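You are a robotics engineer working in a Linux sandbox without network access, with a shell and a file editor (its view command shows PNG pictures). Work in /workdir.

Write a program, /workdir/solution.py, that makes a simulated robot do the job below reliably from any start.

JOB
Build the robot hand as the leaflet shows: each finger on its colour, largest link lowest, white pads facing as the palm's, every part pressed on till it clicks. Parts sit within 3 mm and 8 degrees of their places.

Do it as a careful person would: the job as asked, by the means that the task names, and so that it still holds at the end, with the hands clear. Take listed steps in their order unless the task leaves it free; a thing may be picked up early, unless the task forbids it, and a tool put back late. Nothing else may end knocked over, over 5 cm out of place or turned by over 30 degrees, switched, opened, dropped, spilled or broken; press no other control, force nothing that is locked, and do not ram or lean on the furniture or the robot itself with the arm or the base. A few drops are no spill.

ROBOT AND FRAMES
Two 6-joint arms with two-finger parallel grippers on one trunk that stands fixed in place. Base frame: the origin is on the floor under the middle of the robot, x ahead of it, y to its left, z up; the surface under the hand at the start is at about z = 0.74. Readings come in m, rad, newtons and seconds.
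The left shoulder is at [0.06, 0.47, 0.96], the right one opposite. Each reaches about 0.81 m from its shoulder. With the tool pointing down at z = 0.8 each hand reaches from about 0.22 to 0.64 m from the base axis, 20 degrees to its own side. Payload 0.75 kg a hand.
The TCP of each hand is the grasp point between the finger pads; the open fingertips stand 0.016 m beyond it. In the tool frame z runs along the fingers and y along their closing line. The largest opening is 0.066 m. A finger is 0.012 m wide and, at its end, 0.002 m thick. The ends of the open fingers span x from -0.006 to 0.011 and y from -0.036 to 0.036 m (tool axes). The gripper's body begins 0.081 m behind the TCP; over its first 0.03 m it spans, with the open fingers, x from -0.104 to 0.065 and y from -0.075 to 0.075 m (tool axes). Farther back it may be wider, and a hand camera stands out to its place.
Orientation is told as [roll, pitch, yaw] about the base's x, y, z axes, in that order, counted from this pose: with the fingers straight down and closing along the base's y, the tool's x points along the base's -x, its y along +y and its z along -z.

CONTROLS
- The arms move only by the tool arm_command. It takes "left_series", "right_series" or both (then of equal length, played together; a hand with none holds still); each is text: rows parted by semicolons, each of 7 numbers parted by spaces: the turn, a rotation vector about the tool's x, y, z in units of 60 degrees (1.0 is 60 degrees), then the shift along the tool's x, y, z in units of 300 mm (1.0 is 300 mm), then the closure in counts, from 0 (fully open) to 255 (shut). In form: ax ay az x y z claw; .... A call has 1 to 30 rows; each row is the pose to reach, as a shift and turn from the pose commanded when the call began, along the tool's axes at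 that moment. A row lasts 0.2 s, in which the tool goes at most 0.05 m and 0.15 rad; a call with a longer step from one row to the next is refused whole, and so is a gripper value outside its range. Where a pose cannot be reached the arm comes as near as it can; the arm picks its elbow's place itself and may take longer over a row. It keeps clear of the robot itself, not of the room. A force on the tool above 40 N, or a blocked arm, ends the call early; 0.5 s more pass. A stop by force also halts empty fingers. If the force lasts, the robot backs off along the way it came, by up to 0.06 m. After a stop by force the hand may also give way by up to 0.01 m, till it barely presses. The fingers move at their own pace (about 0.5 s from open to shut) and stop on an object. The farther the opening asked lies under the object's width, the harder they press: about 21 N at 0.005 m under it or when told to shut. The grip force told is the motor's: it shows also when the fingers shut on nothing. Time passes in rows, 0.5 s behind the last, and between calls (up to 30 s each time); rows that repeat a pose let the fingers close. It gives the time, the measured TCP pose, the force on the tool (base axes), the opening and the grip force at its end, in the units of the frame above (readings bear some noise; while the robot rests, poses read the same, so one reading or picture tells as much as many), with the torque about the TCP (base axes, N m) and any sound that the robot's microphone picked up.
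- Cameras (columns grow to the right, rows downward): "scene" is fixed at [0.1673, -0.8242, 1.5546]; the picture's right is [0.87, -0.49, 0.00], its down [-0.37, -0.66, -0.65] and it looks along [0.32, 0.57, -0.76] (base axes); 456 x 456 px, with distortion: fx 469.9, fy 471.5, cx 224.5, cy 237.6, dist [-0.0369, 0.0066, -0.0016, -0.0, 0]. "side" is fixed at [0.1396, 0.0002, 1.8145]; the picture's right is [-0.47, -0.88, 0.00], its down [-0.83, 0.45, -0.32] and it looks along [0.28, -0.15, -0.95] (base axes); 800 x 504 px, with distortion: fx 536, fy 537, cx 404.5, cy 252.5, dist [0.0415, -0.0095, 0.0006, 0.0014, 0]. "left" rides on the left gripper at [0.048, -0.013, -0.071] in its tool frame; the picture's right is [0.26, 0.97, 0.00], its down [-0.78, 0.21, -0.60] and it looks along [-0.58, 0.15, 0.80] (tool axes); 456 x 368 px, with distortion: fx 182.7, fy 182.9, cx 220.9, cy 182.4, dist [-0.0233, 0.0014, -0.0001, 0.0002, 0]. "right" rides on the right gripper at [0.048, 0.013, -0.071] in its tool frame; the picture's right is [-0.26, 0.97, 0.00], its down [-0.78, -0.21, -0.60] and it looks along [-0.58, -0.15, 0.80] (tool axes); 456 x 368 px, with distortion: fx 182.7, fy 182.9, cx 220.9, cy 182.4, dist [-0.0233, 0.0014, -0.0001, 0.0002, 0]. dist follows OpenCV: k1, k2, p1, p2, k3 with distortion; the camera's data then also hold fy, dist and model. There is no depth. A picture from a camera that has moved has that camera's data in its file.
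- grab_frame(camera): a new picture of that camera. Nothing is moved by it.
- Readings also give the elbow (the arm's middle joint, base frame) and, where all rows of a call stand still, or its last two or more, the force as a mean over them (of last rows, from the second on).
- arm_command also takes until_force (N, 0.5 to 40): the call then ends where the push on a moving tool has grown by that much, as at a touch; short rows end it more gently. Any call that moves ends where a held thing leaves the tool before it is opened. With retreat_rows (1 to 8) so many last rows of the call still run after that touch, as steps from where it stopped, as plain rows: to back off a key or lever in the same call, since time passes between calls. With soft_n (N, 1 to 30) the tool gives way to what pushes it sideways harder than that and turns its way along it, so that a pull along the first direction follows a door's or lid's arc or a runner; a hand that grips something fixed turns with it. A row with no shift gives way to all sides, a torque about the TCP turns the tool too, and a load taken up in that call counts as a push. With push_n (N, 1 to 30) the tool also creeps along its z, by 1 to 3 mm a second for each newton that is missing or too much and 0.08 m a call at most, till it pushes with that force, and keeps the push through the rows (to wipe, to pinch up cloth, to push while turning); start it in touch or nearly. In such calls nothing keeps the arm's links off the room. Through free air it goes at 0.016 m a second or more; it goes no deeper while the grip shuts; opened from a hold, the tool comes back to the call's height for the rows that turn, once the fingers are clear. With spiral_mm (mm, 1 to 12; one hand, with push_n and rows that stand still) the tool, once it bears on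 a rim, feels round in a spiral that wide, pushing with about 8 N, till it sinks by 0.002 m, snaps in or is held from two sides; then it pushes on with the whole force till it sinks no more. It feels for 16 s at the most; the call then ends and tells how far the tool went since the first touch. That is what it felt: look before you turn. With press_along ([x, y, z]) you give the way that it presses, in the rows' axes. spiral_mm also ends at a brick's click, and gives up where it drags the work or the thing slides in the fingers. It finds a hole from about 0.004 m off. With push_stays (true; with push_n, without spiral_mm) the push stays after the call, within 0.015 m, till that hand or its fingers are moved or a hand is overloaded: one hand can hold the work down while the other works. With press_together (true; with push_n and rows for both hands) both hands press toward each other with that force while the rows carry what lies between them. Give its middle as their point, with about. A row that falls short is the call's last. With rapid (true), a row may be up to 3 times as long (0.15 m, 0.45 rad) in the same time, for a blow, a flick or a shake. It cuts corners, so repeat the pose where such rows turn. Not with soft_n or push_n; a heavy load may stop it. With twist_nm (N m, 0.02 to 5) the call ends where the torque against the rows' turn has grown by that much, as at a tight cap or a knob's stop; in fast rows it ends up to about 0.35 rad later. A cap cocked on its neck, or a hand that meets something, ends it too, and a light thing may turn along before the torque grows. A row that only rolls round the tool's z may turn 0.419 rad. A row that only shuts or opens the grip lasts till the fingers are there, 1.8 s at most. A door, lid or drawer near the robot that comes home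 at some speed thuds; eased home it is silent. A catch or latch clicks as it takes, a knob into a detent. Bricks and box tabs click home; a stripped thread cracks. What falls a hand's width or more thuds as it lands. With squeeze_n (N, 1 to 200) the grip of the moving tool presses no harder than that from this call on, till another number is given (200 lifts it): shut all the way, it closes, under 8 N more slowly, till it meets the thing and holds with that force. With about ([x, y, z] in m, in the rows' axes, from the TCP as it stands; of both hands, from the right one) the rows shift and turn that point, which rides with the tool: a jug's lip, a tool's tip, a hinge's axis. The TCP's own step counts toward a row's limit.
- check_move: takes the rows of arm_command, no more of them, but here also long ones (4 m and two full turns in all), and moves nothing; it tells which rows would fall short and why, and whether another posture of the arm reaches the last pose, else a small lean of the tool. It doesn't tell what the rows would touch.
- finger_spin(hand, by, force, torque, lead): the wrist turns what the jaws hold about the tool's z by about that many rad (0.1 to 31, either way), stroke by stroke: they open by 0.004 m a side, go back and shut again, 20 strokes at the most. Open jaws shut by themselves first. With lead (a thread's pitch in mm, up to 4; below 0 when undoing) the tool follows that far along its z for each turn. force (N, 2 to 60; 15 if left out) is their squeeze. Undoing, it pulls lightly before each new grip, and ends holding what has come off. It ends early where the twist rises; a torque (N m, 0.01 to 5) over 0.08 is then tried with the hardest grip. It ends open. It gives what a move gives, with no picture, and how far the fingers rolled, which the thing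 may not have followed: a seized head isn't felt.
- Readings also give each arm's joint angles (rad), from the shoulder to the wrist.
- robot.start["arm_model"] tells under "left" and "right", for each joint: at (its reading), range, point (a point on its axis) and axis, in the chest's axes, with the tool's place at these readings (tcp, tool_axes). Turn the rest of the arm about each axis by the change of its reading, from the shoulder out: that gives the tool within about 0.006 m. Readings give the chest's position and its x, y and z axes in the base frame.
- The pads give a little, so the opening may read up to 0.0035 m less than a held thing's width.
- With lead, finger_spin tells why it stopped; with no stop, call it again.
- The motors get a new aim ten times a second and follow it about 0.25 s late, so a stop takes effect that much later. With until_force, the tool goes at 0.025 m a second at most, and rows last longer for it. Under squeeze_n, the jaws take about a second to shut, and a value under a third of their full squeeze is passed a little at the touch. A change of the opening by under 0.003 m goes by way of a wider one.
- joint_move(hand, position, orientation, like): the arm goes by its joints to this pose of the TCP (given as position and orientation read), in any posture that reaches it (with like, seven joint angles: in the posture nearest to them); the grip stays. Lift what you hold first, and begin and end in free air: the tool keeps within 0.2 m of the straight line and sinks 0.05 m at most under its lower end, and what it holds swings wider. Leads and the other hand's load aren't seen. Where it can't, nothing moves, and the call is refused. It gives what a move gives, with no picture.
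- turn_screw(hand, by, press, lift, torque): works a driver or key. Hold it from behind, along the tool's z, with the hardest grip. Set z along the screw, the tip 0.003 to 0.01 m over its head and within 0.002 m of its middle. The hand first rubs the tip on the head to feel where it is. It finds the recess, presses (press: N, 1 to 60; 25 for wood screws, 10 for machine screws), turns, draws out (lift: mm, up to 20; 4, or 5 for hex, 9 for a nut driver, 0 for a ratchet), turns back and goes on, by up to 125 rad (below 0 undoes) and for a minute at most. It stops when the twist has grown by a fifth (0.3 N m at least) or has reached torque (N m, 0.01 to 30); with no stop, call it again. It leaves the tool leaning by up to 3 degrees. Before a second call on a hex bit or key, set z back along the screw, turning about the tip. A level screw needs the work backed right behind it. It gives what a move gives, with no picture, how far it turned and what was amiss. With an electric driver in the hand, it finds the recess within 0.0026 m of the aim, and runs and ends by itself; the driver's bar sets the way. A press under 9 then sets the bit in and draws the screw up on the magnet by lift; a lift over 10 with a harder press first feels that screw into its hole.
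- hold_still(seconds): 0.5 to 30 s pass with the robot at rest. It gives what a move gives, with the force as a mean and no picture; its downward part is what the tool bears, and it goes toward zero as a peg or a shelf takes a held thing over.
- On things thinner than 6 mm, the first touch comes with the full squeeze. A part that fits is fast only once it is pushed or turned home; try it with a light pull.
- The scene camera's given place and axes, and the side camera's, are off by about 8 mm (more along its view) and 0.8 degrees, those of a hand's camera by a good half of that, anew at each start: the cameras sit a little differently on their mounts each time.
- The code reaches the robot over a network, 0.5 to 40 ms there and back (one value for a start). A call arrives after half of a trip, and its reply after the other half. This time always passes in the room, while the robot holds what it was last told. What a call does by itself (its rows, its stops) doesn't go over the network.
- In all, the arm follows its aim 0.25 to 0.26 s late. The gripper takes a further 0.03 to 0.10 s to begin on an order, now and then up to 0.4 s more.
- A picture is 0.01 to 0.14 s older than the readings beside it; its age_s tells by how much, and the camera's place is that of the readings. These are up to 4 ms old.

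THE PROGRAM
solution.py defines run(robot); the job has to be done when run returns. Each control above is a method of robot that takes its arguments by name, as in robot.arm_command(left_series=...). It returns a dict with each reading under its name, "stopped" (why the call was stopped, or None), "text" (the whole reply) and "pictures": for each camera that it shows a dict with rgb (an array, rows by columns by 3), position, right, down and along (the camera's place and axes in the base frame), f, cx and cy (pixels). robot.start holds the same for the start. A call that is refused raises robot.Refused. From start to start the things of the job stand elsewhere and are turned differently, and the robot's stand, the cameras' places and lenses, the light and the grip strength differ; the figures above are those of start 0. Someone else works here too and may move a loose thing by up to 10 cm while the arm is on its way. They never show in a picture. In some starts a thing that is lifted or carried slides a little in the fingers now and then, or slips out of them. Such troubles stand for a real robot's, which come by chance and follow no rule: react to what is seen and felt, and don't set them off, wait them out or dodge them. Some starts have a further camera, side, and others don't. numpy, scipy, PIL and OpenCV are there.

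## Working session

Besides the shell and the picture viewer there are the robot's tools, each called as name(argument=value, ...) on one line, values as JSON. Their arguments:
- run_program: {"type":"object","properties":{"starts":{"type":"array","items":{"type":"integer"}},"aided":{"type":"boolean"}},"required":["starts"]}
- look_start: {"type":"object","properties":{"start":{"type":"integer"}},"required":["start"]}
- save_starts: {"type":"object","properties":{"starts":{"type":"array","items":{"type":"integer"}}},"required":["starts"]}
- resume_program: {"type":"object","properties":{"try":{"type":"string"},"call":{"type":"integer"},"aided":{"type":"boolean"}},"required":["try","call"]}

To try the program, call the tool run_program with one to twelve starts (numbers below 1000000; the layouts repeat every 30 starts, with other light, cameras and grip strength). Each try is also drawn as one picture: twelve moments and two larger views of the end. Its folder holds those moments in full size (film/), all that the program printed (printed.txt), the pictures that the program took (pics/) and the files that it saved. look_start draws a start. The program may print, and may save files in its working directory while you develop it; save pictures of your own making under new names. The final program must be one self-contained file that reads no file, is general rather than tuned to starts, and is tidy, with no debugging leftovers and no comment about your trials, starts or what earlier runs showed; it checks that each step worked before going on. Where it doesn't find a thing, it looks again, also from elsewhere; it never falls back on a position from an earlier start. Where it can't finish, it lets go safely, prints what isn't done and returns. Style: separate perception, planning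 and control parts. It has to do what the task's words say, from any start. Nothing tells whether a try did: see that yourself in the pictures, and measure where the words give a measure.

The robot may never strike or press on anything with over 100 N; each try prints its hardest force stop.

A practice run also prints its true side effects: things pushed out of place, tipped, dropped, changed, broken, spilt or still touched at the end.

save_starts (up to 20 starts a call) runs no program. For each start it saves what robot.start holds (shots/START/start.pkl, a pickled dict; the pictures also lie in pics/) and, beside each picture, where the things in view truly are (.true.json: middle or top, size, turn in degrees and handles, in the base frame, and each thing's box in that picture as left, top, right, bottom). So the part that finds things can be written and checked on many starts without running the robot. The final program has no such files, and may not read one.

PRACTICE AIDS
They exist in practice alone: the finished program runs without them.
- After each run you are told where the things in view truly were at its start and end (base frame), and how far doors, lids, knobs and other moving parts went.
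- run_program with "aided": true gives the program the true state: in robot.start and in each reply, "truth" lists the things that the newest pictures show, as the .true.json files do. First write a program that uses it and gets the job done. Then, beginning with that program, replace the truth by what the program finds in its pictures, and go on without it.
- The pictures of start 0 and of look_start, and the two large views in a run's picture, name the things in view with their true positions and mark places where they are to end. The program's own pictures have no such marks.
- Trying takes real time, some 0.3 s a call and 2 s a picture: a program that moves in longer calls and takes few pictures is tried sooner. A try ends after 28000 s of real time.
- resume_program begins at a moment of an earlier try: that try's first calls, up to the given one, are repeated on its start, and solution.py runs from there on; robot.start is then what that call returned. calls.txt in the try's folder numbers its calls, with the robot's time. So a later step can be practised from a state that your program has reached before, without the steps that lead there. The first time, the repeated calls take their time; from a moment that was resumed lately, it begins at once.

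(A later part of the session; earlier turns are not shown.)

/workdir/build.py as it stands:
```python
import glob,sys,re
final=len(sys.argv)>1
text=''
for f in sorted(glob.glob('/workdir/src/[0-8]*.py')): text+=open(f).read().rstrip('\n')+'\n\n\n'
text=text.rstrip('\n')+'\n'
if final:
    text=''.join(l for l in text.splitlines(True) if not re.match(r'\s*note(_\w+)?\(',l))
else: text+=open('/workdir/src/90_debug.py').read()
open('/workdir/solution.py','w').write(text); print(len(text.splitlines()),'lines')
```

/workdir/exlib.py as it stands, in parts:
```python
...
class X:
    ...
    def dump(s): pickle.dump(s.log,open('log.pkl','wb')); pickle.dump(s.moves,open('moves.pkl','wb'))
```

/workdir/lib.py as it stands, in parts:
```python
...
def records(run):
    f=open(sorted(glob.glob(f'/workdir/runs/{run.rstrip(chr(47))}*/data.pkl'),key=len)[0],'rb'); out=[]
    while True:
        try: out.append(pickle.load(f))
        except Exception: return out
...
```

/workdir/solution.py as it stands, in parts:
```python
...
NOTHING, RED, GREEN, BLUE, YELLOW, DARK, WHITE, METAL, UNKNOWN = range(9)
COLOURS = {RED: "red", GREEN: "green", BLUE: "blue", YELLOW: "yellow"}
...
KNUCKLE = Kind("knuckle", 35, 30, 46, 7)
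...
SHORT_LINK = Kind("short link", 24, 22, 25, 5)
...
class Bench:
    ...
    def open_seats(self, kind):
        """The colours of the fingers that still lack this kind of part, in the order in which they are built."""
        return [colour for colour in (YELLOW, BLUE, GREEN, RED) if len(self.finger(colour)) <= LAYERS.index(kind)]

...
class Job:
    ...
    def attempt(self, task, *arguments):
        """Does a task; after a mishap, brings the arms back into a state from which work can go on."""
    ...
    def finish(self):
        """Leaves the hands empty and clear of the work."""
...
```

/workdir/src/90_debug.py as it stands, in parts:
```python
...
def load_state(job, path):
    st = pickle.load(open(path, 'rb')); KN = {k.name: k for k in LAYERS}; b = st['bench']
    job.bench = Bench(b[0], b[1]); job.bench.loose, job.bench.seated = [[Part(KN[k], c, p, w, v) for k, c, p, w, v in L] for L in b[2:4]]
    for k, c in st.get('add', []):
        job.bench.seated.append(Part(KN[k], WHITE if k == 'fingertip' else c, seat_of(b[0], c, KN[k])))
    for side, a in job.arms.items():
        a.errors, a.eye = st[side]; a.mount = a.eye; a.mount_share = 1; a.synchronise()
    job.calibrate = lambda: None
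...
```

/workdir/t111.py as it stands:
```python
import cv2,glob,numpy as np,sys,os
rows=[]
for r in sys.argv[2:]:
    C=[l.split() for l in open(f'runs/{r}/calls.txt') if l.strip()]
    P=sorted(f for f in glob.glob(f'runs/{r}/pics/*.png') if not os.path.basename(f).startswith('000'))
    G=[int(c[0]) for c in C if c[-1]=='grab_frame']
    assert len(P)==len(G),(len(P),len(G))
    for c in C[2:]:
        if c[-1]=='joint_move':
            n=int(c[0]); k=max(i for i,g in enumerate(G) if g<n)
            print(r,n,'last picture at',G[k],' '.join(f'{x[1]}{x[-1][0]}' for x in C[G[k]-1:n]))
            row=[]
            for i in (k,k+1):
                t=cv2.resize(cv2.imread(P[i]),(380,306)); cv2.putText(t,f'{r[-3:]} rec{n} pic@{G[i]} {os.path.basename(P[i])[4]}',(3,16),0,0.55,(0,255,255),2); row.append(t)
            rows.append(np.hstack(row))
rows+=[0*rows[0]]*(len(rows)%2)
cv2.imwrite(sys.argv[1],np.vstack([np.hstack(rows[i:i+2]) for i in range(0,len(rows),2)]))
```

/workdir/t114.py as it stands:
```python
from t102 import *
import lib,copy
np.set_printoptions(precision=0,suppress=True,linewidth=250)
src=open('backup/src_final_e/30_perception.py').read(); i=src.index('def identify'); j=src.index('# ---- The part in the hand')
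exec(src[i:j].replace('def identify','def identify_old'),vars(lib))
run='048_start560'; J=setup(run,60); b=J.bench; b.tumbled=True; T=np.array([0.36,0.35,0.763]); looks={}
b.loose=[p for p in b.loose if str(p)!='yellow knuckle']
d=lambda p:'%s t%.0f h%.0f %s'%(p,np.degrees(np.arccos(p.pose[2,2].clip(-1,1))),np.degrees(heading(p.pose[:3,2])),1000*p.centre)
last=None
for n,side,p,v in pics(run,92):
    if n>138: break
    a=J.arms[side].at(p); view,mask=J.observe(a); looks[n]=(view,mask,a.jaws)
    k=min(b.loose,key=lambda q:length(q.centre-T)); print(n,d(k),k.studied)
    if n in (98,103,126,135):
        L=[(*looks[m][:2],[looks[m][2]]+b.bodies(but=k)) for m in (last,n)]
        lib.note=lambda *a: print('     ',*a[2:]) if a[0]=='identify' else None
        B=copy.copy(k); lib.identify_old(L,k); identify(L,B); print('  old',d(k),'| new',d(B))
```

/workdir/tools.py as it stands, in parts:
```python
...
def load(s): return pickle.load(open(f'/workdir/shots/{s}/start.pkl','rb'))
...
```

```bash
cd /workdir && echo "    last=n" >> t114.py && time OMP_NUM_THREADS=1 timeout 100 python t114.py
```

```text
palm [0. 0. 1.]
93 yellow knuckle t90 h58 [327. 330. 760.] False
95 yellow knuckle t90 h-132 [320. 317. 760.] False
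98 yellow knuckle t90 h-132 [319. 321. 760.] False
      [1074.  525.  529.  478.  630. 1074.  518.  367.  510.  574.  472.  671. 1074.  433.  321.] [92. 30. 27. 19. 29. 92. 20. 28. 26. 26. 29. 67. 92. 19. 27.]
      [1074.  525.  529.  478.  630. 1074.  518.  367.  510.  574.  472.  671. 1074.  433.  321.  941.  525.  326.  411.  515.  941.  348.  133.  490.  440.  280.  591.  941.  154.   35.] [92. 30. 27. 19. 29. 92. 20. 28. 26. 26. 29. 67. 92. 19. 27. 79. 28. 21. 18. 21. 79. 23. 11. 28. 22. 22. 71. 79. 24. 12.]
  old yellow knuckle t90 h-128 [321. 318. 758.] | new yellow knuckle t90 h-128 [321. 318. 758.]
100 yellow knuckle t90 h-128 [321. 318. 758.] True
103 yellow knuckle t90 h-128 [321. 318. 758.] True
      [ 891.  307.  232.  266.  228.  891.  271.   77.  157. -164.   61.  350.  890.  284.  281.] [95. 44. 21. 28. 26. 94. 29. 17. 27. 30. 24. 60. 94. 34. 38.]
      [ 891.  307.  232.  266.  228.  891.  271.   77.  157. -164.   61.  350.  890.  284.  281.  825.  282.  242.  240.  220.  825.  111. -395.  147. -165.  -12.  339.  824. -156. -203.] [95. 44. 21. 28. 26. 94. 29. 17. 27. 30. 24. 60. 94. 34. 38. 81. 42. 25. 22. 25. 80. 17. 13. 23. 21. 18. 63. 81. 28. 32.]
  old yellow knuckle t90 h-128 [321. 318. 759.] | new yellow knuckle t90 h-128 [321. 318. 759.]
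105 yellow knuckle t90 h-128 [321. 318. 759.] True
117 yellow knuckle t90 h-128 [321. 318. 759.] True
120 yellow knuckle t90 h-128 [321. 318. 759.] True
124 yellow knuckle t90 h58 [358. 361. 760.] False
126 yellow knuckle t90 h53 [380. 381. 760.] False
      [284.  90.  50.  47.  29. -18.  -0.  35. 130.  71.  34.  88. 350. 137. 160.] [53. 22. 18. 16. 18. 20. 18. 15. 11. 12. 17. 12. 62. 22. 11.]
      [ 284.   90.   50.   47.   29.  -18.   -0.   35.  130.   71.   34.   88.  350.  137.  160.  351.   89.  -28.   -9.  -14.  -50. -176. -198.  115.  -61.   49.   88.  287.   35. -115.] [53. 22. 18. 16. 18. 20. 18. 15. 11. 12. 17. 12. 62. 22. 11. 63. 22. 15. 16. 21. 19. 14. 20. 12. 12. 20. 10. 54. 12. 10.]
  old yellow knuckle t90 h-129 [372. 372. 759.] | new yellow knuckle t90 h-129 [372. 372. 759.]
128 yellow knuckle t90 h-129 [372. 372. 759.] True
131 yellow knuckle t90 h-129 [372. 372. 759.] True
133 yellow knuckle t90 h-129 [372. 372. 759.] True
135 yellow knuckle t90 h-129 [372. 372. 759.] True
      [969.  69. 297. 161. 489. 969. 202. 218. 143. 275. 330. 498. 969. 379. 359.] [94. 16. 22. 14. 55. 94. 18. 19. 18. 20. 37. 56. 94. 13. 14.]
      [969.  69. 297. 161. 489. 969. 202. 218. 143. 275. 330. 498. 969. 379. 359. 938.  78. 285. 181. 558. 939.   6. 108.  99.  76. 272. 521. 939.  43.   7.] [94. 16. 22. 14. 55. 94. 18. 19. 18. 20. 37. 56. 94. 13. 14. 81. 14. 20. 11. 55. 81. 14. 13. 16. 18. 31. 52. 81. 12. 13.]
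  old yellow knuckle t90 h-129 [373. 374. 759.] | new yellow knuckle t90 h-129 [373. 374. 759.]
138 yellow knuckle t90 h-129 [373. 374. 759.] True
real	1m3.582s
user	1m2.241s
sys	0m0.925s
```

```bash
cd /workdir && python build.py final && python lint.py && cp solution.py backup/final_f.py && rm -rf backup/src_final_f && cp -r src backup/src_final_f && cat > t115.py <<'EOF'
from lib import *
for run,seated in (('548',[('knuckle',YELLOW),('knuckle',BLUE)]),('549',[(k,c) for k in ('knuckle','long link','short link') for c in COLOURS if (k,c)!=('short link',BLUE)])):
    R=[r for r in records('047_start'+run) if r[0]=='pic']; st={}
    for r in R: st[r[2]]=(r[5],r[6])
    first=[r[9] for r in R if r[9] and not r[9][3] and not r[8]][-1]; last=R[-1][9]
    st['bench']=(last[0],last[1],[p for p in first[2] if (p[0],p[1]) not in seated],[]); st['add']=seated
    print(run,[(p[0],p[1]) for p in st['bench'][2]]); pickle.dump(st,open(f'state{run}.pkl','wb'))
EOF
python t115.py; python build.py; cp solution.py dbg.py
for n in 548 549; do cp dbg.py probe$n.py; cat >> probe$n.py <<EOF

def _run(robot):
    job = Job(robot); load_state(job, '/workdir/state$n.pkl'); job.bench.tumbled = True
    kind, colour = (KNUCKLE, GREEN) if $n == 548 else (SHORT_LINK, BLUE)
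    try:
        for _ in range(14):
            if colour in job.bench.open_seats(kind) and time.time() - _T0 < 330 and job.attempt(job.keep_track) and job.attempt(job.make_room):
                job.attempt(job.advance, kind)
    finally:
        job.finish()
EOF
done; cp probe548.py solution.py; wc -l runs/042_start549/calls.txt
```

```text
2299 lines
used once: ['run', 'NOTHING', '__str__']
undefined: set()
attributes never read: set()
long lines: []
548 [('long link', 3), ('long link', 4), ('long link', 1), ('long link', 2), ('short link', 1), ('fingertip', 6), ('fingertip', 6), ('fingertip', 6), ('knuckle', 2), ('short link', 3), ('short link', 2), ('fingertip', 6), ('knuckle', 1), ('short link', 4)]
549 [('short link', 3), ('fingertip', 6), ('fingertip', 6), ('fingertip', 6), ('fingertip', 6)]
2398 lines
435 runs/042_start549/calls.txt
```

resume_program(try="042_start548", call=140, aided=true)

```text
start 548: the program ran to its end; ended at 427 s after 64 calls; force stops 0; side effects: none; picture: runs/049_start548/film.png
truly, at the start (base frame, m): red knuckle middle [0.293, -0.086, 0.768], turned 60.0 degrees; red long link middle [0.332, 0.038, 0.763], turned 96.0 degrees; red short link middle [0.31, -0.299, 0.758], turned 128.0 degrees; fingertip middle [0.422, 0.19, 0.755], turned 100.0 degrees; green knuckle middle [0.541, 0.09, 0.768], turned -90.0 degrees; green long link middle [0.422, -0.131, 0.763], turned 85.0 degrees; green short link middle [0.271, -0.016, 0.758], turned -64.0 degrees; fingertip middle [0.387, -0.206, 0.755], turned 39.0 degrees; blue knuckle middle [0.445, -0.394, 0.768], turned 142.0 degrees; blue long link middle [0.504, -0.124, 0.763], turned 114.0 degrees; blue short link middle [0.336, 0.323, 0.758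], turned 149.0 degrees; fingertip middle [0.283, 0.041, 0.755], turned -74.0 degrees; yellow knuckle middle [0.323, 0.156, 0.768], turned -63.0 degrees; yellow long link middle [0.511, -0.204, 0.763], turned 121.0 degrees; yellow short link middle [0.244, 0.25, 0.758], turned -157.0 degrees; fingertip middle [0.53, 0.282, 0.755], turned 142.0 degrees
truly, at the end (base frame, m): red knuckle middle [0.293, -0.086, 0.768], turned 60.0 degrees; red long link middle [0.332, 0.038, 0.763], turned 96.0 degrees; red short link middle [0.31, -0.299, 0.758], turned 128.0 degrees; fingertip middle [0.422, 0.19, 0.755], turned 100.0 degrees; green knuckle middle [0.427, 0.04, 0.864], turned -90.0 degrees; green long link middle [0.422, -0.131, 0.763], turned 85.0 degrees; green short link middle [0.271, -0.016, 0.758], turned -64.0 degrees; fingertip middle [0.387, -0.206, 0.755], turned 39.0 degrees; blue knuckle middle [0.427, -0.012, 0.864], turned -90.0 degrees; blue long link middle [0.504, -0.124, 0.763], turned 114.0 degrees; blue short link middle [0.336, 0.323, 0.758], turned 149.0 degrees; fingertip middle [0.283, 0.041, 0.755], turned -74.0 degrees; yellow knuckle middle [0.428, -0.068, 0.821], turned -91.0 degrees; yellow long link middle [0.511, -0.204, 0.763], turned 121.0 degrees; yellow short link middle [0.244, 0.25, 0.758], turned -157.0 degrees; fingertip middle [0.53, 0.282, 0.755], turned 142.0 degrees
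```

```bash
cd /workdir && cp backup/final_e.py solution.py; grep -vE "examine|identify|assembly|support" runs/049*/log.txt | cut -c1-200 | tail -60
```

```text
 192 296.7 c4 p1 gone green knuckle [543.   89.7 768.5] 0.79
 212 316.4 c10 p3 studied green knuckle [611.1  96.2 759. ] False [0. 0. 0. 0.]
 212 316.4 c10 p3 room green knuckle [611.1  96.2 759. ] inf 40.15
 226 327.3 c12 p4 STEP green knuckle left relay cost 9.9 face 76 tilt -120 h 31 [610.9  97.9 759.4] ASKEW [-0.97, 0.24, 0.0] LYING [0. 0. 0. 0.]
 231 335.0 c15 p4    grip [-0.1 -0.8  2.5] [-0.2 -0.6  0.1] F [-3.2  4.4  2. ]
 234 338.5 c17 p4    drawn up [-0.2  0.6  2. ] [ 0.1 -0.3  0. ] F [ 1.   0.1 -3.3]
 241 344.3 c19 p5 in hand 0.95 [-1.3 -0.9 -3. ] [10.6 -1.  -9.2] gap 34.4
 244 344.3 c19 p5 replanned (False, np.float64(6.051881330718265))
 253 352.5 c21 p6 in hand 0.99 [0.1 0.1 0. ] [ 0.1  0.2 -0. ] gap 34.4
 256 355.4 c23 p6    down [-1.2  0.2  0. ] [ 0.  -0.1 -0. ] F [-2.8 -0.6  8.5]
 268 364.4 c30 p8 studied green knuckle [418.3 356.1 759.3] False [0. 0. 0. 0.]
 281 376.4 c33 p9 STEP green knuckle left relay cost 3.7 face -90 tilt 30 h 27 [417.7 354.6 759.7]  LYING [0. 0. 0. 0.]
 285 382.6 c36 p9    grip [-0.1  0.  -1.2] [-0.2  0.3 -0.2] F [-4.3  0.8  1.6]
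 288 385.4 c38 p9    drawn up [-0.  -0.1 -0.2] [-0.   0.7 -0.4] F [ 4.5 -0.6 -2.6]
 292 389.1 c40 p10 in hand 0.89 [ 1.  -0.2  3.3] [0.5 1.3 0.1] gap 33.8
 296 392.3 c42 p10    down [-0.8 -0.9  1.2] [ 0.   0.4 -0.1] F [-1.1 -1.1  8.1]
 303 400.2 c47 p11 STEP green knuckle left final cost -0.4 face 0 tilt -15 h 27 [550.7 359.7 767.9]  upright [  0. -90. -90. -90.]
 305 404.4 c50 p11    grip [ 1.8 -1.9  1.1] [-0.1 -0.1 -0.1] F [ 1.3 -0.1  0.9]
 309 407.9 c52 p11    drawn up [ 3.1 -1.4  1. ] [ 0.4 -0.5 -0.1] F [-0.1 -0.5 -3.4]
 314 411.6 c54 p12 in hand 0.90 [ 0.2 -0.3 -1.1] [0.  0.1 0. ] gap 38.1
 316 414.6 c56 p12    above [ 0.8  0.3 17.6] [-0.1 -0.1 -0.1] F [0.2 0.5 0.6]
 318 415.9 c57 p12    on peg [-0.5  0.   8.1] [-0.1 -0.1  0.2] F [-0.2  0.   5. ]
 319 417.2 c58 p12    press 7 False [-0.4  0.1  6.4] [-0.2 -0.2  0.2] F [-1.3  0.1  9.5]
 320 418.5 c59 p12   reply ['heard: snap']
 320 418.5 c59 p12    press 11 True [-0.6 -0.2  2.8] [-0.4 -0.3  0.2] F [1.5 1.1 9.2]
 322 420.0 c60 p12    flatten [-0.6  0.   1.9] [-0.4 -0.3  0. ] F [-0.1  0.  15.3]
 327 426.9 c64 p12 END cpu 31
```

```bash
cd /workdir && cp backup/final_f.py solution.py && diff backup/final_e.py solution.py; md5sum solution.py
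```

```text
854a855,859
> def end_for_end(kind, pose):
>     """The pose of a resting part after half a turn on the spot."""
>     return turned_about(apply(pose, Z * kind.height / 2000), Z * np.pi) @ pose
> 
> 
890c895
<     gains, shares = np.zeros((2, len(options)))
---
>     gains, shares = np.zeros((2, 2 * len(options)))
892,893c897,901
<         poses, its_shares = zip(*[fit_resting(view, *option.body, others, shifts(0.004)) for option in options])
<         fits = [(option.kind, pose) for option, pose in zip(options, poses)]
---
>         fits = [fit_resting(view, *option.body, others, shifts(0.004)) for option in options]
>         fits += [fit_resting(view, option.shape, end_for_end(option.kind, pose), others)
>                  for option, (pose, _) in zip(options, fits)]
>         poses, its_shares = zip(*fits)
>         fits = [(option.kind, pose) for option, pose in zip(2 * options, poses)]
2020a2029
>         """Sets the held part on the spot. If it bears too early at a second spot, it is left there to be looked at."""
2025c2034,2035
<         if arm.miss(goal)[2] > 0.008:
---
>         if arm.miss(goal)[2] > 0.008 and not part.doubtful:
>             part.doubtful = True
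2029c2039
<         part.doubtful, part.studied = not part.upright, False
---
>         part.doubtful, part.studied = part.doubtful or not part.upright, False
e48fecad7460d567a24d613092a0c334  solution.py
```

run_program(starts=[569,570,571,572,573,574,575,576,577,578,579,580])

```text
start 569: the program ran to its end; ended at 770 s after 440 calls; force stops 0; side effects: none; picture: runs/050_start569/film.png
truly, at the start (base frame, m): red knuckle middle [0.354, -0.201, 0.768], turned -46.0 degrees; red long link middle [0.55, -0.225, 0.763], turned -55.0 degrees; red short link middle [0.476, -0.293, 0.758], turned -97.0 degrees; fingertip middle [0.473, 0.078, 0.755], turned 171.0 degrees; green knuckle middle [0.299, -0.105, 0.768], turned 73.0 degrees; green long link middle [0.258, -0.217, 0.763], turned 97.0 degrees; green short link middle [0.542, 0.109, 0.758], turned 151.0 degrees; fingertip middle [0.389, -0.398, 0.755], turned -99.0 degrees; blue knuckle middle [0.296, -0.273, 0.768], turned 83.0 degrees; blue long link middle [0.31, -0.337, 0.763], turned 59.0 degrees; blue short link middle [0.608, 0.163, 0.758], turned 129.0 degrees; fingertip middle [0.337, 0.018, 0.755], turned -1.0 degrees; yellow knuckle middle [0.392, 0.129, 0.768], turned -22.0 degrees; yellow long link middle [0.455, -0.468, 0.763], turned -28.0 degrees; yellow short link middle [0.595, -0.031, 0.758], turned 179.0 degrees; fingertip middle [0.331, 0.341, 0.755], turned 143.0 degrees
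truly, at the end (base frame, m): red knuckle middle [0.427, -0.008, 0.864], turned -90.0 degrees; red long link middle [0.427, -0.008, 0.905], turned -90.0 degrees; red short link middle [0.424, -0.008, 0.935], turned -90.0 degrees; fingertip middle [0.425, -0.008, 0.957], turned 153.0 degrees; green knuckle middle [0.427, -0.06, 0.864], turned -90.0 degrees; green long link middle [0.427, -0.06, 0.905], turned -90.0 degrees; green short link middle [0.424, -0.06, 0.935], turned -90.0 degrees; fingertip middle [0.425, -0.168, 0.914], turned -60.0 degrees; blue knuckle middle [0.427, -0.112, 0.863], turned -90.0 degrees; blue long link middle [0.427, -0.112, 0.904], turned -89.0 degrees; blue short link middle [0.424, -0.112, 0.935], turned -89.0 degrees; fingertip middle [0.425, -0.112, 0.957], turned 62.0 degrees; yellow knuckle middle [0.427, -0.168, 0.82], turned -90.0 degrees; yellow long link middle [0.427, -0.168, 0.861], turned -90.0 degrees; yellow short link middle [0.424, -0.168, 0.892], turned -90.0 degrees; fingertip middle [0.425, -0.06, 0.957], turned -25.0 degrees
The hand is built.

start 570: the program ran to its end; ended at 771 s after 456 calls; force stops 0; side effects: none; picture: runs/050_start570/film.png
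truly, at the start (base frame, m): red knuckle middle [0.316, -0.108, 0.768], turned 91.0 degrees; red long link middle [0.409, -0.369, 0.763], turned -165.0 degrees; red short link middle [0.322, -0.478, 0.758], turned -147.0 degrees; fingertip middle [0.375, 0.035, 0.755], turned -175.0 degrees; green knuckle middle [0.507, 0.212, 0.768], turned 69.0 degrees; green long link middle [0.268, -0.248, 0.763], turned -65.0 degrees; green short link middle [0.555, 0.082, 0.758], turned -100.0 degrees; fingertip middle [0.336, -0.565, 0.755], turned -128.0 degrees; blue knuckle middle [0.492, -0.323, 0.768], turned 162.0 degrees; blue long link middle [0.573, -0.105, 0.763], turned -73.0 degrees; blue short link middle [0.365, 0.08, 0.758], turned -134.0 degrees; fingertip middle [0.25, -0.129, 0.755], turned 157.0 degrees; yellow knuckle middle [0.452, 0.055, 0.768], turned -32.0 degrees; yellow long link middle [0.502, -0.517, 0.763], turned 13.0 degrees; yellow short link middle [0.26, -0.078, 0.758], turned 88.0 degrees; fingertip middle [0.546, -0.014, 0.755], turned -15.0 degrees
truly, at the end (base frame, m): red knuckle middle [0.428, -0.108, 0.864], turned -91.0 degrees; red long link middle [0.428, -0.108, 0.905], turned -90.0 degrees; red short link middle [0.424, -0.107, 0.935], turned -90.0 degrees; fingertip middle [0.425, -0.16, 0.957], turned 97.0 degrees; green knuckle middle [0.427, -0.16, 0.863], turned -90.0 degrees; green long link middle [0.427, -0.16, 0.904], turned -90.0 degrees; green short link middle [0.424, -0.16, 0.935], turned -90.0 degrees; fingertip middle [0.425, -0.212, 0.957], turned -89.0 degrees; blue knuckle middle [0.427, -0.212, 0.864], turned -90.0 degrees; blue long link middle [0.427, -0.212, 0.904], turned -90.0 degrees; blue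 short link middle [0.424, -0.212, 0.935], turned -90.0 degrees; fingertip middle [0.425, -0.268, 0.914], turned -89.0 degrees; yellow knuckle middle [0.427, -0.268, 0.82], turned -90.0 degrees; yellow long link middle [0.427, -0.268, 0.861], turned -90.0 degrees; yellow short link middle [0.424, -0.268, 0.892], turned -90.0 degrees; fingertip middle [0.425, -0.107, 0.957], turned -8.0 degrees
The hand is built.

start 571: the program ran to its end; ended at 980 s after 536 calls; force stops 0; side effects: none; picture: runs/050_start571/film.png
truly, at the start (base frame, m): red knuckle middle [0.351, -0.22, 0.768], turned -40.0 degrees; red long link middle [0.561, -0.144, 0.763], turned 87.0 degrees; red short link middle [0.295, -0.356, 0.758], turned 49.0 degrees; fingertip middle [0.392, 0.329, 0.755], turned -152.0 degrees; green knuckle middle [0.402, -0.002, 0.768], turned 23.0 degrees; green long link middle [0.617, -0.384, 0.763], turned -112.0 degrees; green short link middle [0.405, 0.072, 0.758], turned 21.0 degrees; fingertip middle [0.471, -0.201, 0.755], turned 155.0 degrees; blue knuckle middle [0.37, -0.388, 0.768], turned 157.0 degrees; blue long link middle [0.49, -0.436, 0.763], turned 70.0 degrees; blue short link middle [0.321, -0.115, 0.758], turned 121.0 degrees; fingertip middle [0.569, -0.093, 0.755], turned -87.0 degrees; yellow knuckle middle [0.501, 0.14, 0.768], turned -164.0 degrees; yellow long link middle [0.439, -0.328, 0.763], turned -36.0 degrees; yellow short link middle [0.623, -0.124, 0.758], turned 146.0 degrees; fingertip middle [0.332, -0.014, 0.755], turned 36.0 degrees
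truly, at the end (base frame, m): red knuckle middle [0.478, -0.008, 0.864], turned -90.0 degrees; red long link middle [0.478, -0.008, 0.904], turned -91.0 degrees; red short link middle [0.474, -0.008, 0.935], turned -90.0 degrees; fingertip middle [0.475, -0.009, 0.957], turned 27.0 degrees; green knuckle middle [0.477, -0.06, 0.864], turned -90.0 degrees; green long link middle [0.478, -0.06, 0.905], turned -90.0 degrees; green short link middle [0.474, -0.06, 0.935], turned -90.0 degrees; fingertip middle [0.475, -0.06, 0.957], turned 69.0 degrees; blue knuckle middle [0.478, -0.112, 0.864], turned -90.0 degrees; blue long link middle [0.478, -0.112, 0.905], turned -90.0 degrees; blue short link middle [0.475, -0.112, 0.935], turned -90.0 degrees; fingertip middle [0.476, -0.112, 0.957], turned 146.0 degrees; yellow knuckle middle [0.477, -0.168, 0.821], turned -90.0 degrees; yellow long link middle [0.478, -0.168, 0.862], turned -90.0 degrees; yellow short link middle [0.474, -0.167, 0.892], turned -90.0 degrees; fingertip middle [0.475, -0.167, 0.914], turned -100.0 degrees
The hand is built.

start 572: the program ran to its end; ended at 801 s after 447 calls; force stops 0; side effects: none; picture: runs/050_start572/film.png
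truly, at the start (base frame, m): red knuckle middle [0.583, -0.237, 0.768], turned -70.0 degrees; red long link middle [0.314, -0.233, 0.763], turned 16.0 degrees; red short link middle [0.566, -0.3, 0.758], turned 100.0 degrees; fingertip middle [0.349, 0.044, 0.755], turned 129.0 degrees; green knuckle middle [0.481, 0.172, 0.768], turned -56.0 degrees; green long link middle [0.39, -0.303, 0.763], turned 130.0 degrees; green short link middle [0.379, -0.096, 0.758], turned 113.0 degrees; fingertip middle [0.425, -0.467, 0.755], turned -65.0 degrees; blue knuckle middle [0.371, -0.246, 0.768], turned -100.0 degrees; blue long link middle [0.326, -0.047, 0.763], turned 77.0 degrees; blue short link middle [0.591, -0.021, 0.758], turned -56.0 degrees; fingertip middle [0.382, 0.396, 0.755], turned 140.0 degrees; yellow knuckle middle [0.474, 0.303, 0.768], turned 141.0 degrees; yellow long link middle [0.306, -0.342, 0.763], turned 172.0 degrees; yellow short link middle [0.539, 0.173, 0.758], turned -166.0 degrees; fingertip middle [0.58, 0.095, 0.755], turned 94.0 degrees
truly, at the end (base frame, m): red knuckle middle [0.478, 0.042, 0.863], turned -90.0 degrees; red long link middle [0.478, 0.042, 0.904], turned -90.0 degrees; red short link middle [0.474, 0.042, 0.935], turned -90.0 degrees; fingertip middle [0.475, -0.011, 0.957], turned -5.0 degrees; green knuckle middle [0.477, -0.01, 0.864], turned -90.0 degrees; green long link middle [0.477, -0.011, 0.905], turned -90.0 degrees; green short link middle [0.474, -0.011, 0.935], turned -90.0 degrees; fingertip middle [0.475, -0.118, 0.914], turned -123.0 degrees; blue knuckle middle [0.477, -0.062, 0.864], turned -90.0 degrees; blue long link middle [0.478, -0.062, 0.904], turned -90.0 degrees; blue short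 link middle [0.474, -0.062, 0.935], turned -91.0 degrees; fingertip middle [0.475, -0.062, 0.957], turned -61.0 degrees; yellow knuckle middle [0.477, -0.118, 0.821], turned -90.0 degrees; yellow long link middle [0.477, -0.118, 0.861], turned -90.0 degrees; yellow short link middle [0.474, -0.118, 0.892], turned -90.0 degrees; fingertip middle [0.475, 0.042, 0.957], turned -18.0 degrees
The hand is built.

start 573: the program ran to its end; ended at 992 s after 557 calls; force stops 0; side effects: none; picture: runs/050_start573/film.png
truly, at the start (base frame, m): red knuckle middle [0.458, -0.285, 0.768], turned -16.0 degrees; red long link middle [0.4, -0.397, 0.763], turned -86.0 degrees; red short link middle [0.309, -0.237, 0.758], turned 1.0 degrees; fingertip middle [0.61, 0.235, 0.755], turned -86.0 degrees; green knuckle middle [0.347, -0.001, 0.768], turned 115.0 degrees; green long link middle [0.37, -0.241, 0.763], turned 36.0 degrees; green short link middle [0.397, 0.349, 0.758], turned 18.0 degrees; fingertip middle [0.554, -0.135, 0.755], turned -43.0 degrees; blue knuckle middle [0.478, -0.22, 0.768], turned 9.0 degrees; blue long link middle [0.489, -0.164, 0.763], turned -173.0 degrees; blue short link middle [0.331, 0.142, 0.758], turned -150.0 degrees; fingertip middle [0.626, -0.014, 0.755], turned 164.0 degrees; yellow knuckle middle [0.514, 0.462, 0.768], turned -5.0 degrees; yellow long link middle [0.518, -0.37, 0.763], turned 134.0 degrees; yellow short link middle [0.508, 0.201, 0.758], turned 9.0 degrees; fingertip middle [0.366, -0.081, 0.755], turned -29.0 degrees
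truly, at the end (base frame, m): red knuckle middle [0.478, 0.042, 0.864], turned -90.0 degrees; red long link middle [0.478, 0.042, 0.905], turned -90.0 degrees; red short link middle [0.474, 0.042, 0.935], turned -90.0 degrees; fingertip middle [0.475, 0.042, 0.957], turned 135.0 degrees; green knuckle middle [0.478, -0.01, 0.864], turned -89.0 degrees; green long link middle [0.478, -0.01, 0.905], turned -90.0 degrees; green short link middle [0.475, -0.01, 0.935], turned -91.0 degrees; fingertip middle [0.476, -0.009, 0.957], turned -61.0 degrees; blue knuckle middle [0.477, -0.062, 0.863], turned -89.0 degrees; blue long link middle [0.477, -0.062, 0.904], turned -89.0 degrees; blue short link middle [0.474, -0.062, 0.935], turned -90.0 degrees; fingertip middle [0.475, -0.062, 0.957], turned 95.0 degrees; yellow knuckle middle [0.477, -0.118, 0.82], turned -90.0 degrees; yellow long link middle [0.477, -0.118, 0.861], turned -90.0 degrees; yellow short link middle [0.474, -0.118, 0.892], turned -90.0 degrees; fingertip middle [0.475, -0.118, 0.914], turned -23.0 degrees
The hand is built.

start 574: the program ran to its end; ended at 932 s after 552 calls; force stops 0; side effects: hand blue tip is still touched; picture: runs/050_start574/film.png
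truly, at the start (base frame, m): red knuckle middle [0.532, -0.407, 0.768], turned 33.0 degrees; red long link middle [0.552, -0.17, 0.763], turned -55.0 degrees; red short link middle [0.484, -0.472, 0.758], turned -117.0 degrees; fingertip middle [0.381, 0.171, 0.755], turned 180.0 degrees; green knuckle middle [0.332, 0.132, 0.768], turned 15.0 degrees; green long link middle [0.452, -0.38, 0.763], turned -135.0 degrees; green short link middle [0.265, 0.243, 0.758], turned 122.0 degrees; fingertip middle [0.317, -0.444, 0.755], turned -98.0 degrees; blue knuckle middle [0.504, -0.318, 0.768], turned -87.0 degrees; blue long link middle [0.385, -0.258, 0.763], turned -82.0 degrees; blue short link middle [0.35, 0.047, 0.758], turned -30.0 degrees; fingertip middle [0.549, 0.234, 0.755], turned -164.0 degrees; yellow knuckle middle [0.445, 0.015, 0.768], turned 39.0 degrees; yellow long link middle [0.321, -0.098, 0.763], turned 133.0 degrees; yellow short link middle [0.438, 0.13, 0.758], turned -174.0 degrees; fingertip middle [0.345, -0.185, 0.755], turned -18.0 degrees
truly, at the end (base frame, m): red knuckle middle [0.427, -0.058, 0.863], turned -90.0 degrees; red long link middle [0.428, -0.058, 0.904], turned -90.0 degrees; red short link middle [0.424, -0.058, 0.935], turned -91.0 degrees; fingertip middle [0.425, -0.11, 0.957], turned 93.0 degrees; green knuckle middle [0.427, -0.11, 0.863], turned -90.0 degrees; green long link middle [0.427, -0.11, 0.904], turned -90.0 degrees; green short link middle [0.424, -0.11, 0.935], turned -90.0 degrees; fingertip middle [0.425, -0.218, 0.914], turned -70.0 degrees; blue knuckle middle [0.427, -0.162, 0.864], turned -90.0 degrees; blue long link middle [0.427, -0.162, 0.904], turned -89.0 degrees; blue short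 link middle [0.424, -0.162, 0.935], turned -89.0 degrees; fingertip middle [0.121, 0.052, 0.152], turned 47.0 degrees; yellow knuckle middle [0.427, -0.218, 0.821], turned -90.0 degrees; yellow long link middle [0.427, -0.218, 0.861], turned -91.0 degrees; yellow short link middle [0.424, -0.218, 0.892], turned -90.0 degrees; fingertip middle [0.425, -0.163, 0.957], turned 19.0 degrees
Not done: no fingertip is to be found within reach. Parts that are not on the hand: red fingertip.

start 575: the program ran to its end; ended at 740 s after 435 calls; force stops 0; side effects: none; picture: runs/050_start575/film.png
truly, at the start (base frame, m): red knuckle middle [0.599, -0.344, 0.768], turned -72.0 degrees; red long link middle [0.358, -0.44, 0.763], turned 85.0 degrees; red short link middle [0.581, -0.151, 0.758], turned -58.0 degrees; fingertip middle [0.568, 0.171, 0.755], turned 109.0 degrees; green knuckle middle [0.446, 0.113, 0.768], turned 68.0 degrees; green long link middle [0.546, -0.285, 0.763], turned -65.0 degrees; green short link middle [0.347, 0.314, 0.758], turned -146.0 degrees; fingertip middle [0.359, -0.529, 0.755], turned -130.0 degrees; blue knuckle middle [0.531, -0.504, 0.768], turned 70.0 degrees; blue long link middle [0.524, -0.398, 0.763], turned -33.0 degrees; blue short link middle [0.268, 0.107, 0.758], turned -81.0 degrees; fingertip middle [0.325, 0.195, 0.755], turned -95.0 degrees; yellow knuckle middle [0.268, 0.168, 0.768], turned 175.0 degrees; yellow long link middle [0.478, -0.335, 0.763], turned -142.0 degrees; yellow short link middle [0.561, -0.051, 0.758], turned -76.0 degrees; fingertip middle [0.334, -0.241, 0.755], turned 122.0 degrees
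truly, at the end (base frame, m): red knuckle middle [0.427, -0.058, 0.864], turned -90.0 degrees; red long link middle [0.428, -0.059, 0.905], turned -90.0 degrees; red short link middle [0.424, -0.059, 0.935], turned -90.0 degrees; fingertip middle [0.425, -0.059, 0.957], turned 13.0 degrees; green knuckle middle [0.427, -0.11, 0.863], turned -90.0 degrees; green long link middle [0.427, -0.11, 0.904], turned -90.0 degrees; green short link middle [0.424, -0.11, 0.935], turned -89.0 degrees; fingertip middle [0.425, -0.162, 0.957], turned -99.0 degrees; blue knuckle middle [0.427, -0.162, 0.864], turned -90.0 degrees; blue long link middle [0.427, -0.162, 0.904], turned -90.0 degrees; blue short link middle [0.424, -0.162, 0.935], turned -91.0 degrees; fingertip middle [0.425, -0.11, 0.957], turned 175.0 degrees; yellow knuckle middle [0.427, -0.218, 0.82], turned -90.0 degrees; yellow long link middle [0.427, -0.218, 0.861], turned -90.0 degrees; yellow short link middle [0.424, -0.218, 0.892], turned -90.0 degrees; fingertip middle [0.425, -0.218, 0.914], turned 31.0 degrees
The hand is built.

start 576: the program ran to its end; ended at 721 s after 428 calls; force stops 0; side effects: none; picture: runs/050_start576/film.png
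truly, at the start (base frame, m): red knuckle middle [0.436, -0.31, 0.768], turned 5.0 degrees; red long link middle [0.402, -0.382, 0.763], turned 47.0 degrees; red short link middle [0.261, -0.057, 0.758], turned 144.0 degrees; fingertip middle [0.614, 0.235, 0.755], turned 48.0 degrees; green knuckle middle [0.26, 0.125, 0.768], turned 150.0 degrees; green long link middle [0.488, -0.181, 0.763], turned -104.0 degrees; green short link middle [0.285, -0.006, 0.758], turned 29.0 degrees; fingertip middle [0.422, -0.196, 0.755], turned -115.0 degrees; blue knuckle middle [0.25, -0.183, 0.768], turned 158.0 degrees; blue long link middle [0.423, -0.13, 0.763], turned -148.0 degrees; blue short link middle [0.53, 0.183, 0.758], turned -93.0 degrees; fingertip middle [0.375, 0.396, 0.755], turned -156.0 degrees; yellow knuckle middle [0.277, 0.427, 0.768], turned -119.0 degrees; yellow long link middle [0.273, -0.119, 0.763], turned -18.0 degrees; yellow short link middle [0.32, 0.253, 0.758], turned -143.0 degrees; fingertip middle [0.509, 0.252, 0.755], turned 107.0 degrees
truly, at the end (base frame, m): red knuckle middle [0.377, 0.042, 0.864], turned -90.0 degrees; red long link middle [0.377, 0.041, 0.905], turned -90.0 degrees; red short link middle [0.374, 0.04, 0.935], turned -91.0 degrees; fingertip middle [0.375, -0.062, 0.957], turned -50.0 degrees; green knuckle middle [0.378, -0.01, 0.864], turned -90.0 degrees; green long link middle [0.378, -0.01, 0.905], turned -90.0 degrees; green short link middle [0.374, -0.011, 0.935], turned -90.0 degrees; fingertip middle [0.375, -0.118, 0.914], turned -144.0 degrees; blue knuckle middle [0.377, -0.062, 0.864], turned -90.0 degrees; blue long link middle [0.377, -0.062, 0.905], turned -90.0 degrees; blue short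 link middle [0.374, -0.062, 0.935], turned -89.0 degrees; fingertip middle [0.375, 0.04, 0.957], turned -63.0 degrees; yellow knuckle middle [0.377, -0.118, 0.821], turned -89.0 degrees; yellow long link middle [0.377, -0.118, 0.862], turned -90.0 degrees; yellow short link middle [0.374, -0.118, 0.892], turned -89.0 degrees; fingertip middle [0.375, -0.011, 0.957], turned 37.0 degrees
The hand is built.

start 577: the program ran to its end; ended at 830 s after 486 calls; force stops 0; side effects: none; picture: runs/050_start577/film.png
truly, at the start (base frame, m): red knuckle middle [0.387, 0.009, 0.768], turned 168.0 degrees; red long link middle [0.439, -0.325, 0.763], turned 71.0 degrees; red short link middle [0.499, -0.412, 0.758], turned -177.0 degrees; fingertip middle [0.307, 0.177, 0.755], turned 57.0 degrees; green knuckle middle [0.514, 0.052, 0.768], turned -157.0 degrees; green long link middle [0.318, -0.077, 0.763], turned -100.0 degrees; green short link middle [0.304, 0.052, 0.758], turned 151.0 degrees; fingertip middle [0.325, -0.326, 0.755], turned 139.0 degrees; blue knuckle middle [0.409, -0.214, 0.768], turned -134.0 degrees; blue long link middle [0.519, -0.234, 0.763], turned -151.0 degrees; blue short link middle [0.538, 0.209, 0.758], turned -97.0 degrees; fingertip middle [0.462, 0.143, 0.755], turned 92.0 degrees; yellow knuckle middle [0.435, 0.222, 0.768], turned -112.0 degrees; yellow long link middle [0.509, -0.332, 0.763], turned -1.0 degrees; yellow short link middle [0.616, -0.091, 0.758], turned 27.0 degrees; fingertip middle [0.596, -0.204, 0.755], turned -99.0 degrees
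truly, at the end (base frame, m): red knuckle middle [0.478, -0.058, 0.864], turned -90.0 degrees; red long link middle [0.478, -0.058, 0.904], turned -90.0 degrees; red short link middle [0.474, -0.058, 0.935], turned -90.0 degrees; fingertip middle [0.475, -0.11, 0.957], turned -27.0 degrees; green knuckle middle [0.477, -0.11, 0.864], turned -90.0 degrees; green long link middle [0.477, -0.11, 0.905], turned -90.0 degrees; green short link middle [0.474, -0.11, 0.935], turned -90.0 degrees; fingertip middle [0.475, -0.218, 0.914], turned 164.0 degrees; blue knuckle middle [0.478, -0.162, 0.864], turned -90.0 degrees; blue long link middle [0.478, -0.162, 0.905], turned -89.0 degrees; blue short link middle [0.474, -0.161, 0.935], turned -90.0 degrees; fingertip middle [0.475, -0.058, 0.957], turned -28.0 degrees; yellow knuckle middle [0.477, -0.218, 0.821], turned -90.0 degrees; yellow long link middle [0.477, -0.218, 0.862], turned -90.0 degrees; yellow short link middle [0.474, -0.218, 0.892], turned -90.0 degrees; fingertip middle [0.475, -0.161, 0.957], turned -148.0 degrees
The hand is built.

start 578: the program ran to its end; ended at 781 s after 445 calls; force stops 0; side effects: none; picture: runs/050_start578/film.png
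truly, at the start (base frame, m): red knuckle middle [0.293, -0.087, 0.768], turned 60.0 degrees; red long link middle [0.332, 0.038, 0.763], turned 96.0 degrees; red short link middle [0.31, -0.3, 0.758], turned 128.0 degrees; fingertip middle [0.422, 0.189, 0.755], turned 100.0 degrees; green knuckle middle [0.541, 0.09, 0.768], turned -90.0 degrees; green long link middle [0.422, -0.131, 0.763], turned 85.0 degrees; green short link middle [0.271, -0.016, 0.758], turned -64.0 degrees; fingertip middle [0.387, -0.206, 0.755], turned 39.0 degrees; blue knuckle middle [0.445, -0.394, 0.768], turned 142.0 degrees; blue long link middle [0.504, -0.124, 0.763], turned 114.0 degrees; blue short link middle [0.336, 0.323, 0.758], turned 149.0 degrees; fingertip middle [0.283, 0.041, 0.755], turned -74.0 degrees; yellow knuckle middle [0.323, 0.156, 0.768], turned -63.0 degrees; yellow long link middle [0.511, -0.205, 0.763], turned 121.0 degrees; yellow short link middle [0.244, 0.25, 0.758], turned -157.0 degrees; fingertip middle [0.53, 0.282, 0.755], turned 142.0 degrees
truly, at the end (base frame, m): red knuckle middle [0.428, 0.092, 0.864], turned -90.0 degrees; red long link middle [0.428, 0.092, 0.904], turned -90.0 degrees; red short link middle [0.424, 0.092, 0.935], turned -90.0 degrees; fingertip middle [0.425, 0.092, 0.957], turned -78.0 degrees; green knuckle middle [0.427, 0.04, 0.864], turned -90.0 degrees; green long link middle [0.427, 0.04, 0.905], turned -90.0 degrees; green short link middle [0.424, 0.041, 0.935], turned -89.0 degrees; fingertip middle [0.425, -0.068, 0.914], turned -62.0 degrees; blue knuckle middle [0.428, -0.012, 0.864], turned -91.0 degrees; blue long link middle [0.428, -0.012, 0.904], turned -91.0 degrees; blue short link middle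 [0.424, -0.012, 0.935], turned -90.0 degrees; fingertip middle [0.425, 0.041, 0.957], turned 133.0 degrees; yellow knuckle middle [0.427, -0.068, 0.82], turned -89.0 degrees; yellow long link middle [0.427, -0.068, 0.861], turned -89.0 degrees; yellow short link middle [0.424, -0.068, 0.892], turned -89.0 degrees; fingertip middle [0.425, -0.012, 0.957], turned 143.0 degrees
The hand is built.

start 579: the program ran to its end; ended at 1019 s after 557 calls; force stops 0; side effects: none; picture: runs/050_start579/film.png
truly, at the start (base frame, m): red knuckle middle [0.315, -0.304, 0.768], turned -124.0 degrees; red long link middle [0.361, -0.46, 0.763], turned -76.0 degrees; red short link middle [0.536, -0.293, 0.758], turned 102.0 degrees; fingertip middle [0.465, 0.003, 0.755], turned -82.0 degrees; green knuckle middle [0.389, 0.054, 0.768], turned -99.0 degrees; green long link middle [0.481, -0.266, 0.763], turned 41.0 degrees; green short link middle [0.309, -0.224, 0.758], turned -31.0 degrees; fingertip middle [0.308, -0.113, 0.755], turned 145.0 degrees; blue knuckle middle [0.571, -0.117, 0.768], turned -100.0 degrees; blue long link middle [0.552, -0.354, 0.763], turned -129.0 degrees; blue short link middle [0.624, 0.012, 0.758], turned -138.0 degrees; fingertip middle [0.376, 0.118, 0.755], turned 135.0 degrees; yellow knuckle middle [0.651, 0.235, 0.768], turned -155.0 degrees; yellow long link middle [0.488, -0.397, 0.763], turned 136.0 degrees; yellow short link middle [0.376, -0.163, 0.758], turned 144.0 degrees; fingertip middle [0.574, -0.225, 0.755], turned -110.0 degrees
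truly, at the end (base frame, m): red knuckle middle [0.478, -0.058, 0.864], turned -91.0 degrees; red long link middle [0.478, -0.058, 0.905], turned -90.0 degrees; red short link middle [0.474, -0.058, 0.935], turned -90.0 degrees; fingertip middle [0.475, -0.058, 0.957], turned -56.0 degrees; green knuckle middle [0.477, -0.11, 0.863], turned -90.0 degrees; green long link middle [0.477, -0.11, 0.904], turned -90.0 degrees; green short link middle [0.474, -0.11, 0.935], turned -90.0 degrees; fingertip middle [0.475, -0.218, 0.914], turned 61.0 degrees; blue knuckle middle [0.478, -0.162, 0.863], turned -90.0 degrees; blue long link middle [0.478, -0.162, 0.904], turned -90.0 degrees; blue short link middle [0.474, -0.162, 0.935], turned -90.0 degrees; fingertip middle [0.475, -0.11, 0.957], turned 78.0 degrees; yellow knuckle middle [0.478, -0.218, 0.82], turned -90.0 degrees; yellow long link middle [0.478, -0.218, 0.861], turned -90.0 degrees; yellow short link middle [0.474, -0.218, 0.892], turned -89.0 degrees; fingertip middle [0.475, -0.162, 0.957], turned -134.0 degrees
The hand is built.

start 580: the program ran to its end; ended at 806 s after 465 calls; force stops 0; side effects: none; picture: runs/050_start580/film.png
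truly, at the start (base frame, m): red knuckle middle [0.34, -0.342, 0.768], turned -71.0 degrees; red long link middle [0.281, -0.432, 0.763], turned -122.0 degrees; red short link middle [0.511, -0.222, 0.758], turned 157.0 degrees; fingertip middle [0.47, -0.142, 0.755], turned 172.0 degrees; green knuckle middle [0.315, 0.154, 0.768], turned 130.0 degrees; green long link middle [0.39, -0.638, 0.763], turned -81.0 degrees; green short link middle [0.362, -0.013, 0.758], turned 74.0 degrees; fingertip middle [0.436, -0.469, 0.755], turned 173.0 degrees; blue knuckle middle [0.218, -0.598, 0.768], turned -130.0 degrees; blue long link middle [0.487, -0.295, 0.763], turned -81.0 degrees; blue short link middle [0.387, 0.066, 0.758], turned -80.0 degrees; fingertip middle [0.302, -0.058, 0.755], turned 32.0 degrees; yellow knuckle middle [0.508, -0.047, 0.768], turned -51.0 degrees; yellow long link middle [0.457, -0.361, 0.763], turned -162.0 degrees; yellow short link middle [0.209, -0.194, 0.758], turned 130.0 degrees; fingertip middle [0.299, 0.22, 0.755], turned 95.0 degrees
truly, at the end (base frame, m): red knuckle middle [0.378, -0.108, 0.864], turned -90.0 degrees; red long link middle [0.378, -0.108, 0.905], turned -90.0 degrees; red short link middle [0.374, -0.108, 0.935], turned -90.0 degrees; fingertip middle [0.375, -0.212, 0.957], turned 133.0 degrees; green knuckle middle [0.378, -0.16, 0.863], turned -90.0 degrees; green long link middle [0.378, -0.16, 0.904], turned -90.0 degrees; green short link middle [0.374, -0.16, 0.935], turned -90.0 degrees; fingertip middle [0.375, -0.268, 0.914], turned -140.0 degrees; blue knuckle middle [0.378, -0.212, 0.864], turned -90.0 degrees; blue long link middle [0.378, -0.212, 0.904], turned -90.0 degrees; blue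 short link middle [0.374, -0.212, 0.935], turned -90.0 degrees; fingertip middle [0.375, -0.16, 0.957], turned 109.0 degrees; yellow knuckle middle [0.378, -0.268, 0.82], turned -89.0 degrees; yellow long link middle [0.378, -0.268, 0.861], turned -89.0 degrees; yellow short link middle [0.374, -0.268, 0.892], turned -89.0 degrees; fingertip middle [0.375, -0.108, 0.957], turned -122.0 degrees
The hand is built.
```

```bash
cd /workdir; for r in runs/050*; do echo $r $(grep joint_move $r/calls.txt | tail -n +3 | awk '{printf "%s(%ss) ",$1,$2}'); done; python t111.py /tmp/rec57x.png $(ls runs | grep ^050); python - <<'EOF'
import cv2,glob,numpy as np,os,json
r='050_start574'
C=[l.split() for l in open(f'runs/{r}/calls.txt') if l.strip()]
P=sorted(f for f in glob.glob(f'runs/{r}/pics/*.png') if not os.path.basename(f).startswith('000'))
G=[int(c[0]) for c in C if c[-1]=='grab_frame']
J=[int(c[0]) for c in C if c[-1]=='joint_move']
k=max(i for i,g in enumerate(G) if g<J[-1]) if len(J)>2 else len(G)-25
T=[]
for g,p in list(zip(G,P))[k-4:k+6]:
    t=cv2.resize(cv2.imread(p),(300,242)); cv2.putText(t,f'@{g} {os.path.basename(p)[:5]}',(3,16),0,0.55,(0,255,255),2); T.append(t)
    print(g,np.round(json.load(open(p[:-4]+'.json'))['position'],3))
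cv2.imwrite('/tmp/s574.png',np.vstack([np.hstack(T[i:i+5]) for i in range(0,len(T),5)]))
EOF
```

```text
runs/050_start569
runs/050_start570 246(415.8s)
runs/050_start571
runs/050_start572
runs/050_start573 290(531.7s)
runs/050_start574 415(695.2s)
runs/050_start575
runs/050_start576
runs/050_start577
runs/050_start578
runs/050_start579 68(153.6s) 202(413.7s) 334(638.0s)
runs/050_start580
050_start570 246 last picture at 240 408.3g 409.8a 411.1a 412.6a 413.5a 415.0a 415.8j
050_start573 290 last picture at 283 522.5g 524.1a 525.6a 527.2a 528.3a 529.4a 530.9a 531.7j
050_start574 415 last picture at 404 676.7g 678.0a 679.3a 680.4a 681.9a 683.2a 684.4a 686.1a 691.2a 692.8a 694.5a 695.2j
050_start579 68 last picture at 58 137.4g 139.0a 140.4a 141.7a 144.1a 146.0a 147.7a 150.2a 151.3a 152.8a 153.6j
050_start579 202 last picture at 194 401.3g 403.9a 405.3a 406.8a 408.5a 410.5a 411.6a 413.0a 413.7j
050_start579 334 last picture at 328 630.2g 631.9a 633.2a 634.8a 635.7a 637.2a 638.0j
367 [ 0.453 -0.183  1.085]
379 [0.343 0.089 0.839]
386 [ 0.362 -0.063  1.025]
388 [ 0.364 -0.062  1.031]
404 [0.535 0.152 0.862]
417 [0.355 0.112 0.985]
420 [ 0.434 -0.183  1.013]
422 [ 0.281 -0.058  0.986]
424 [ 0.512 -0.107  1.055]
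426 [ 0.195 -0.116  0.988]
```

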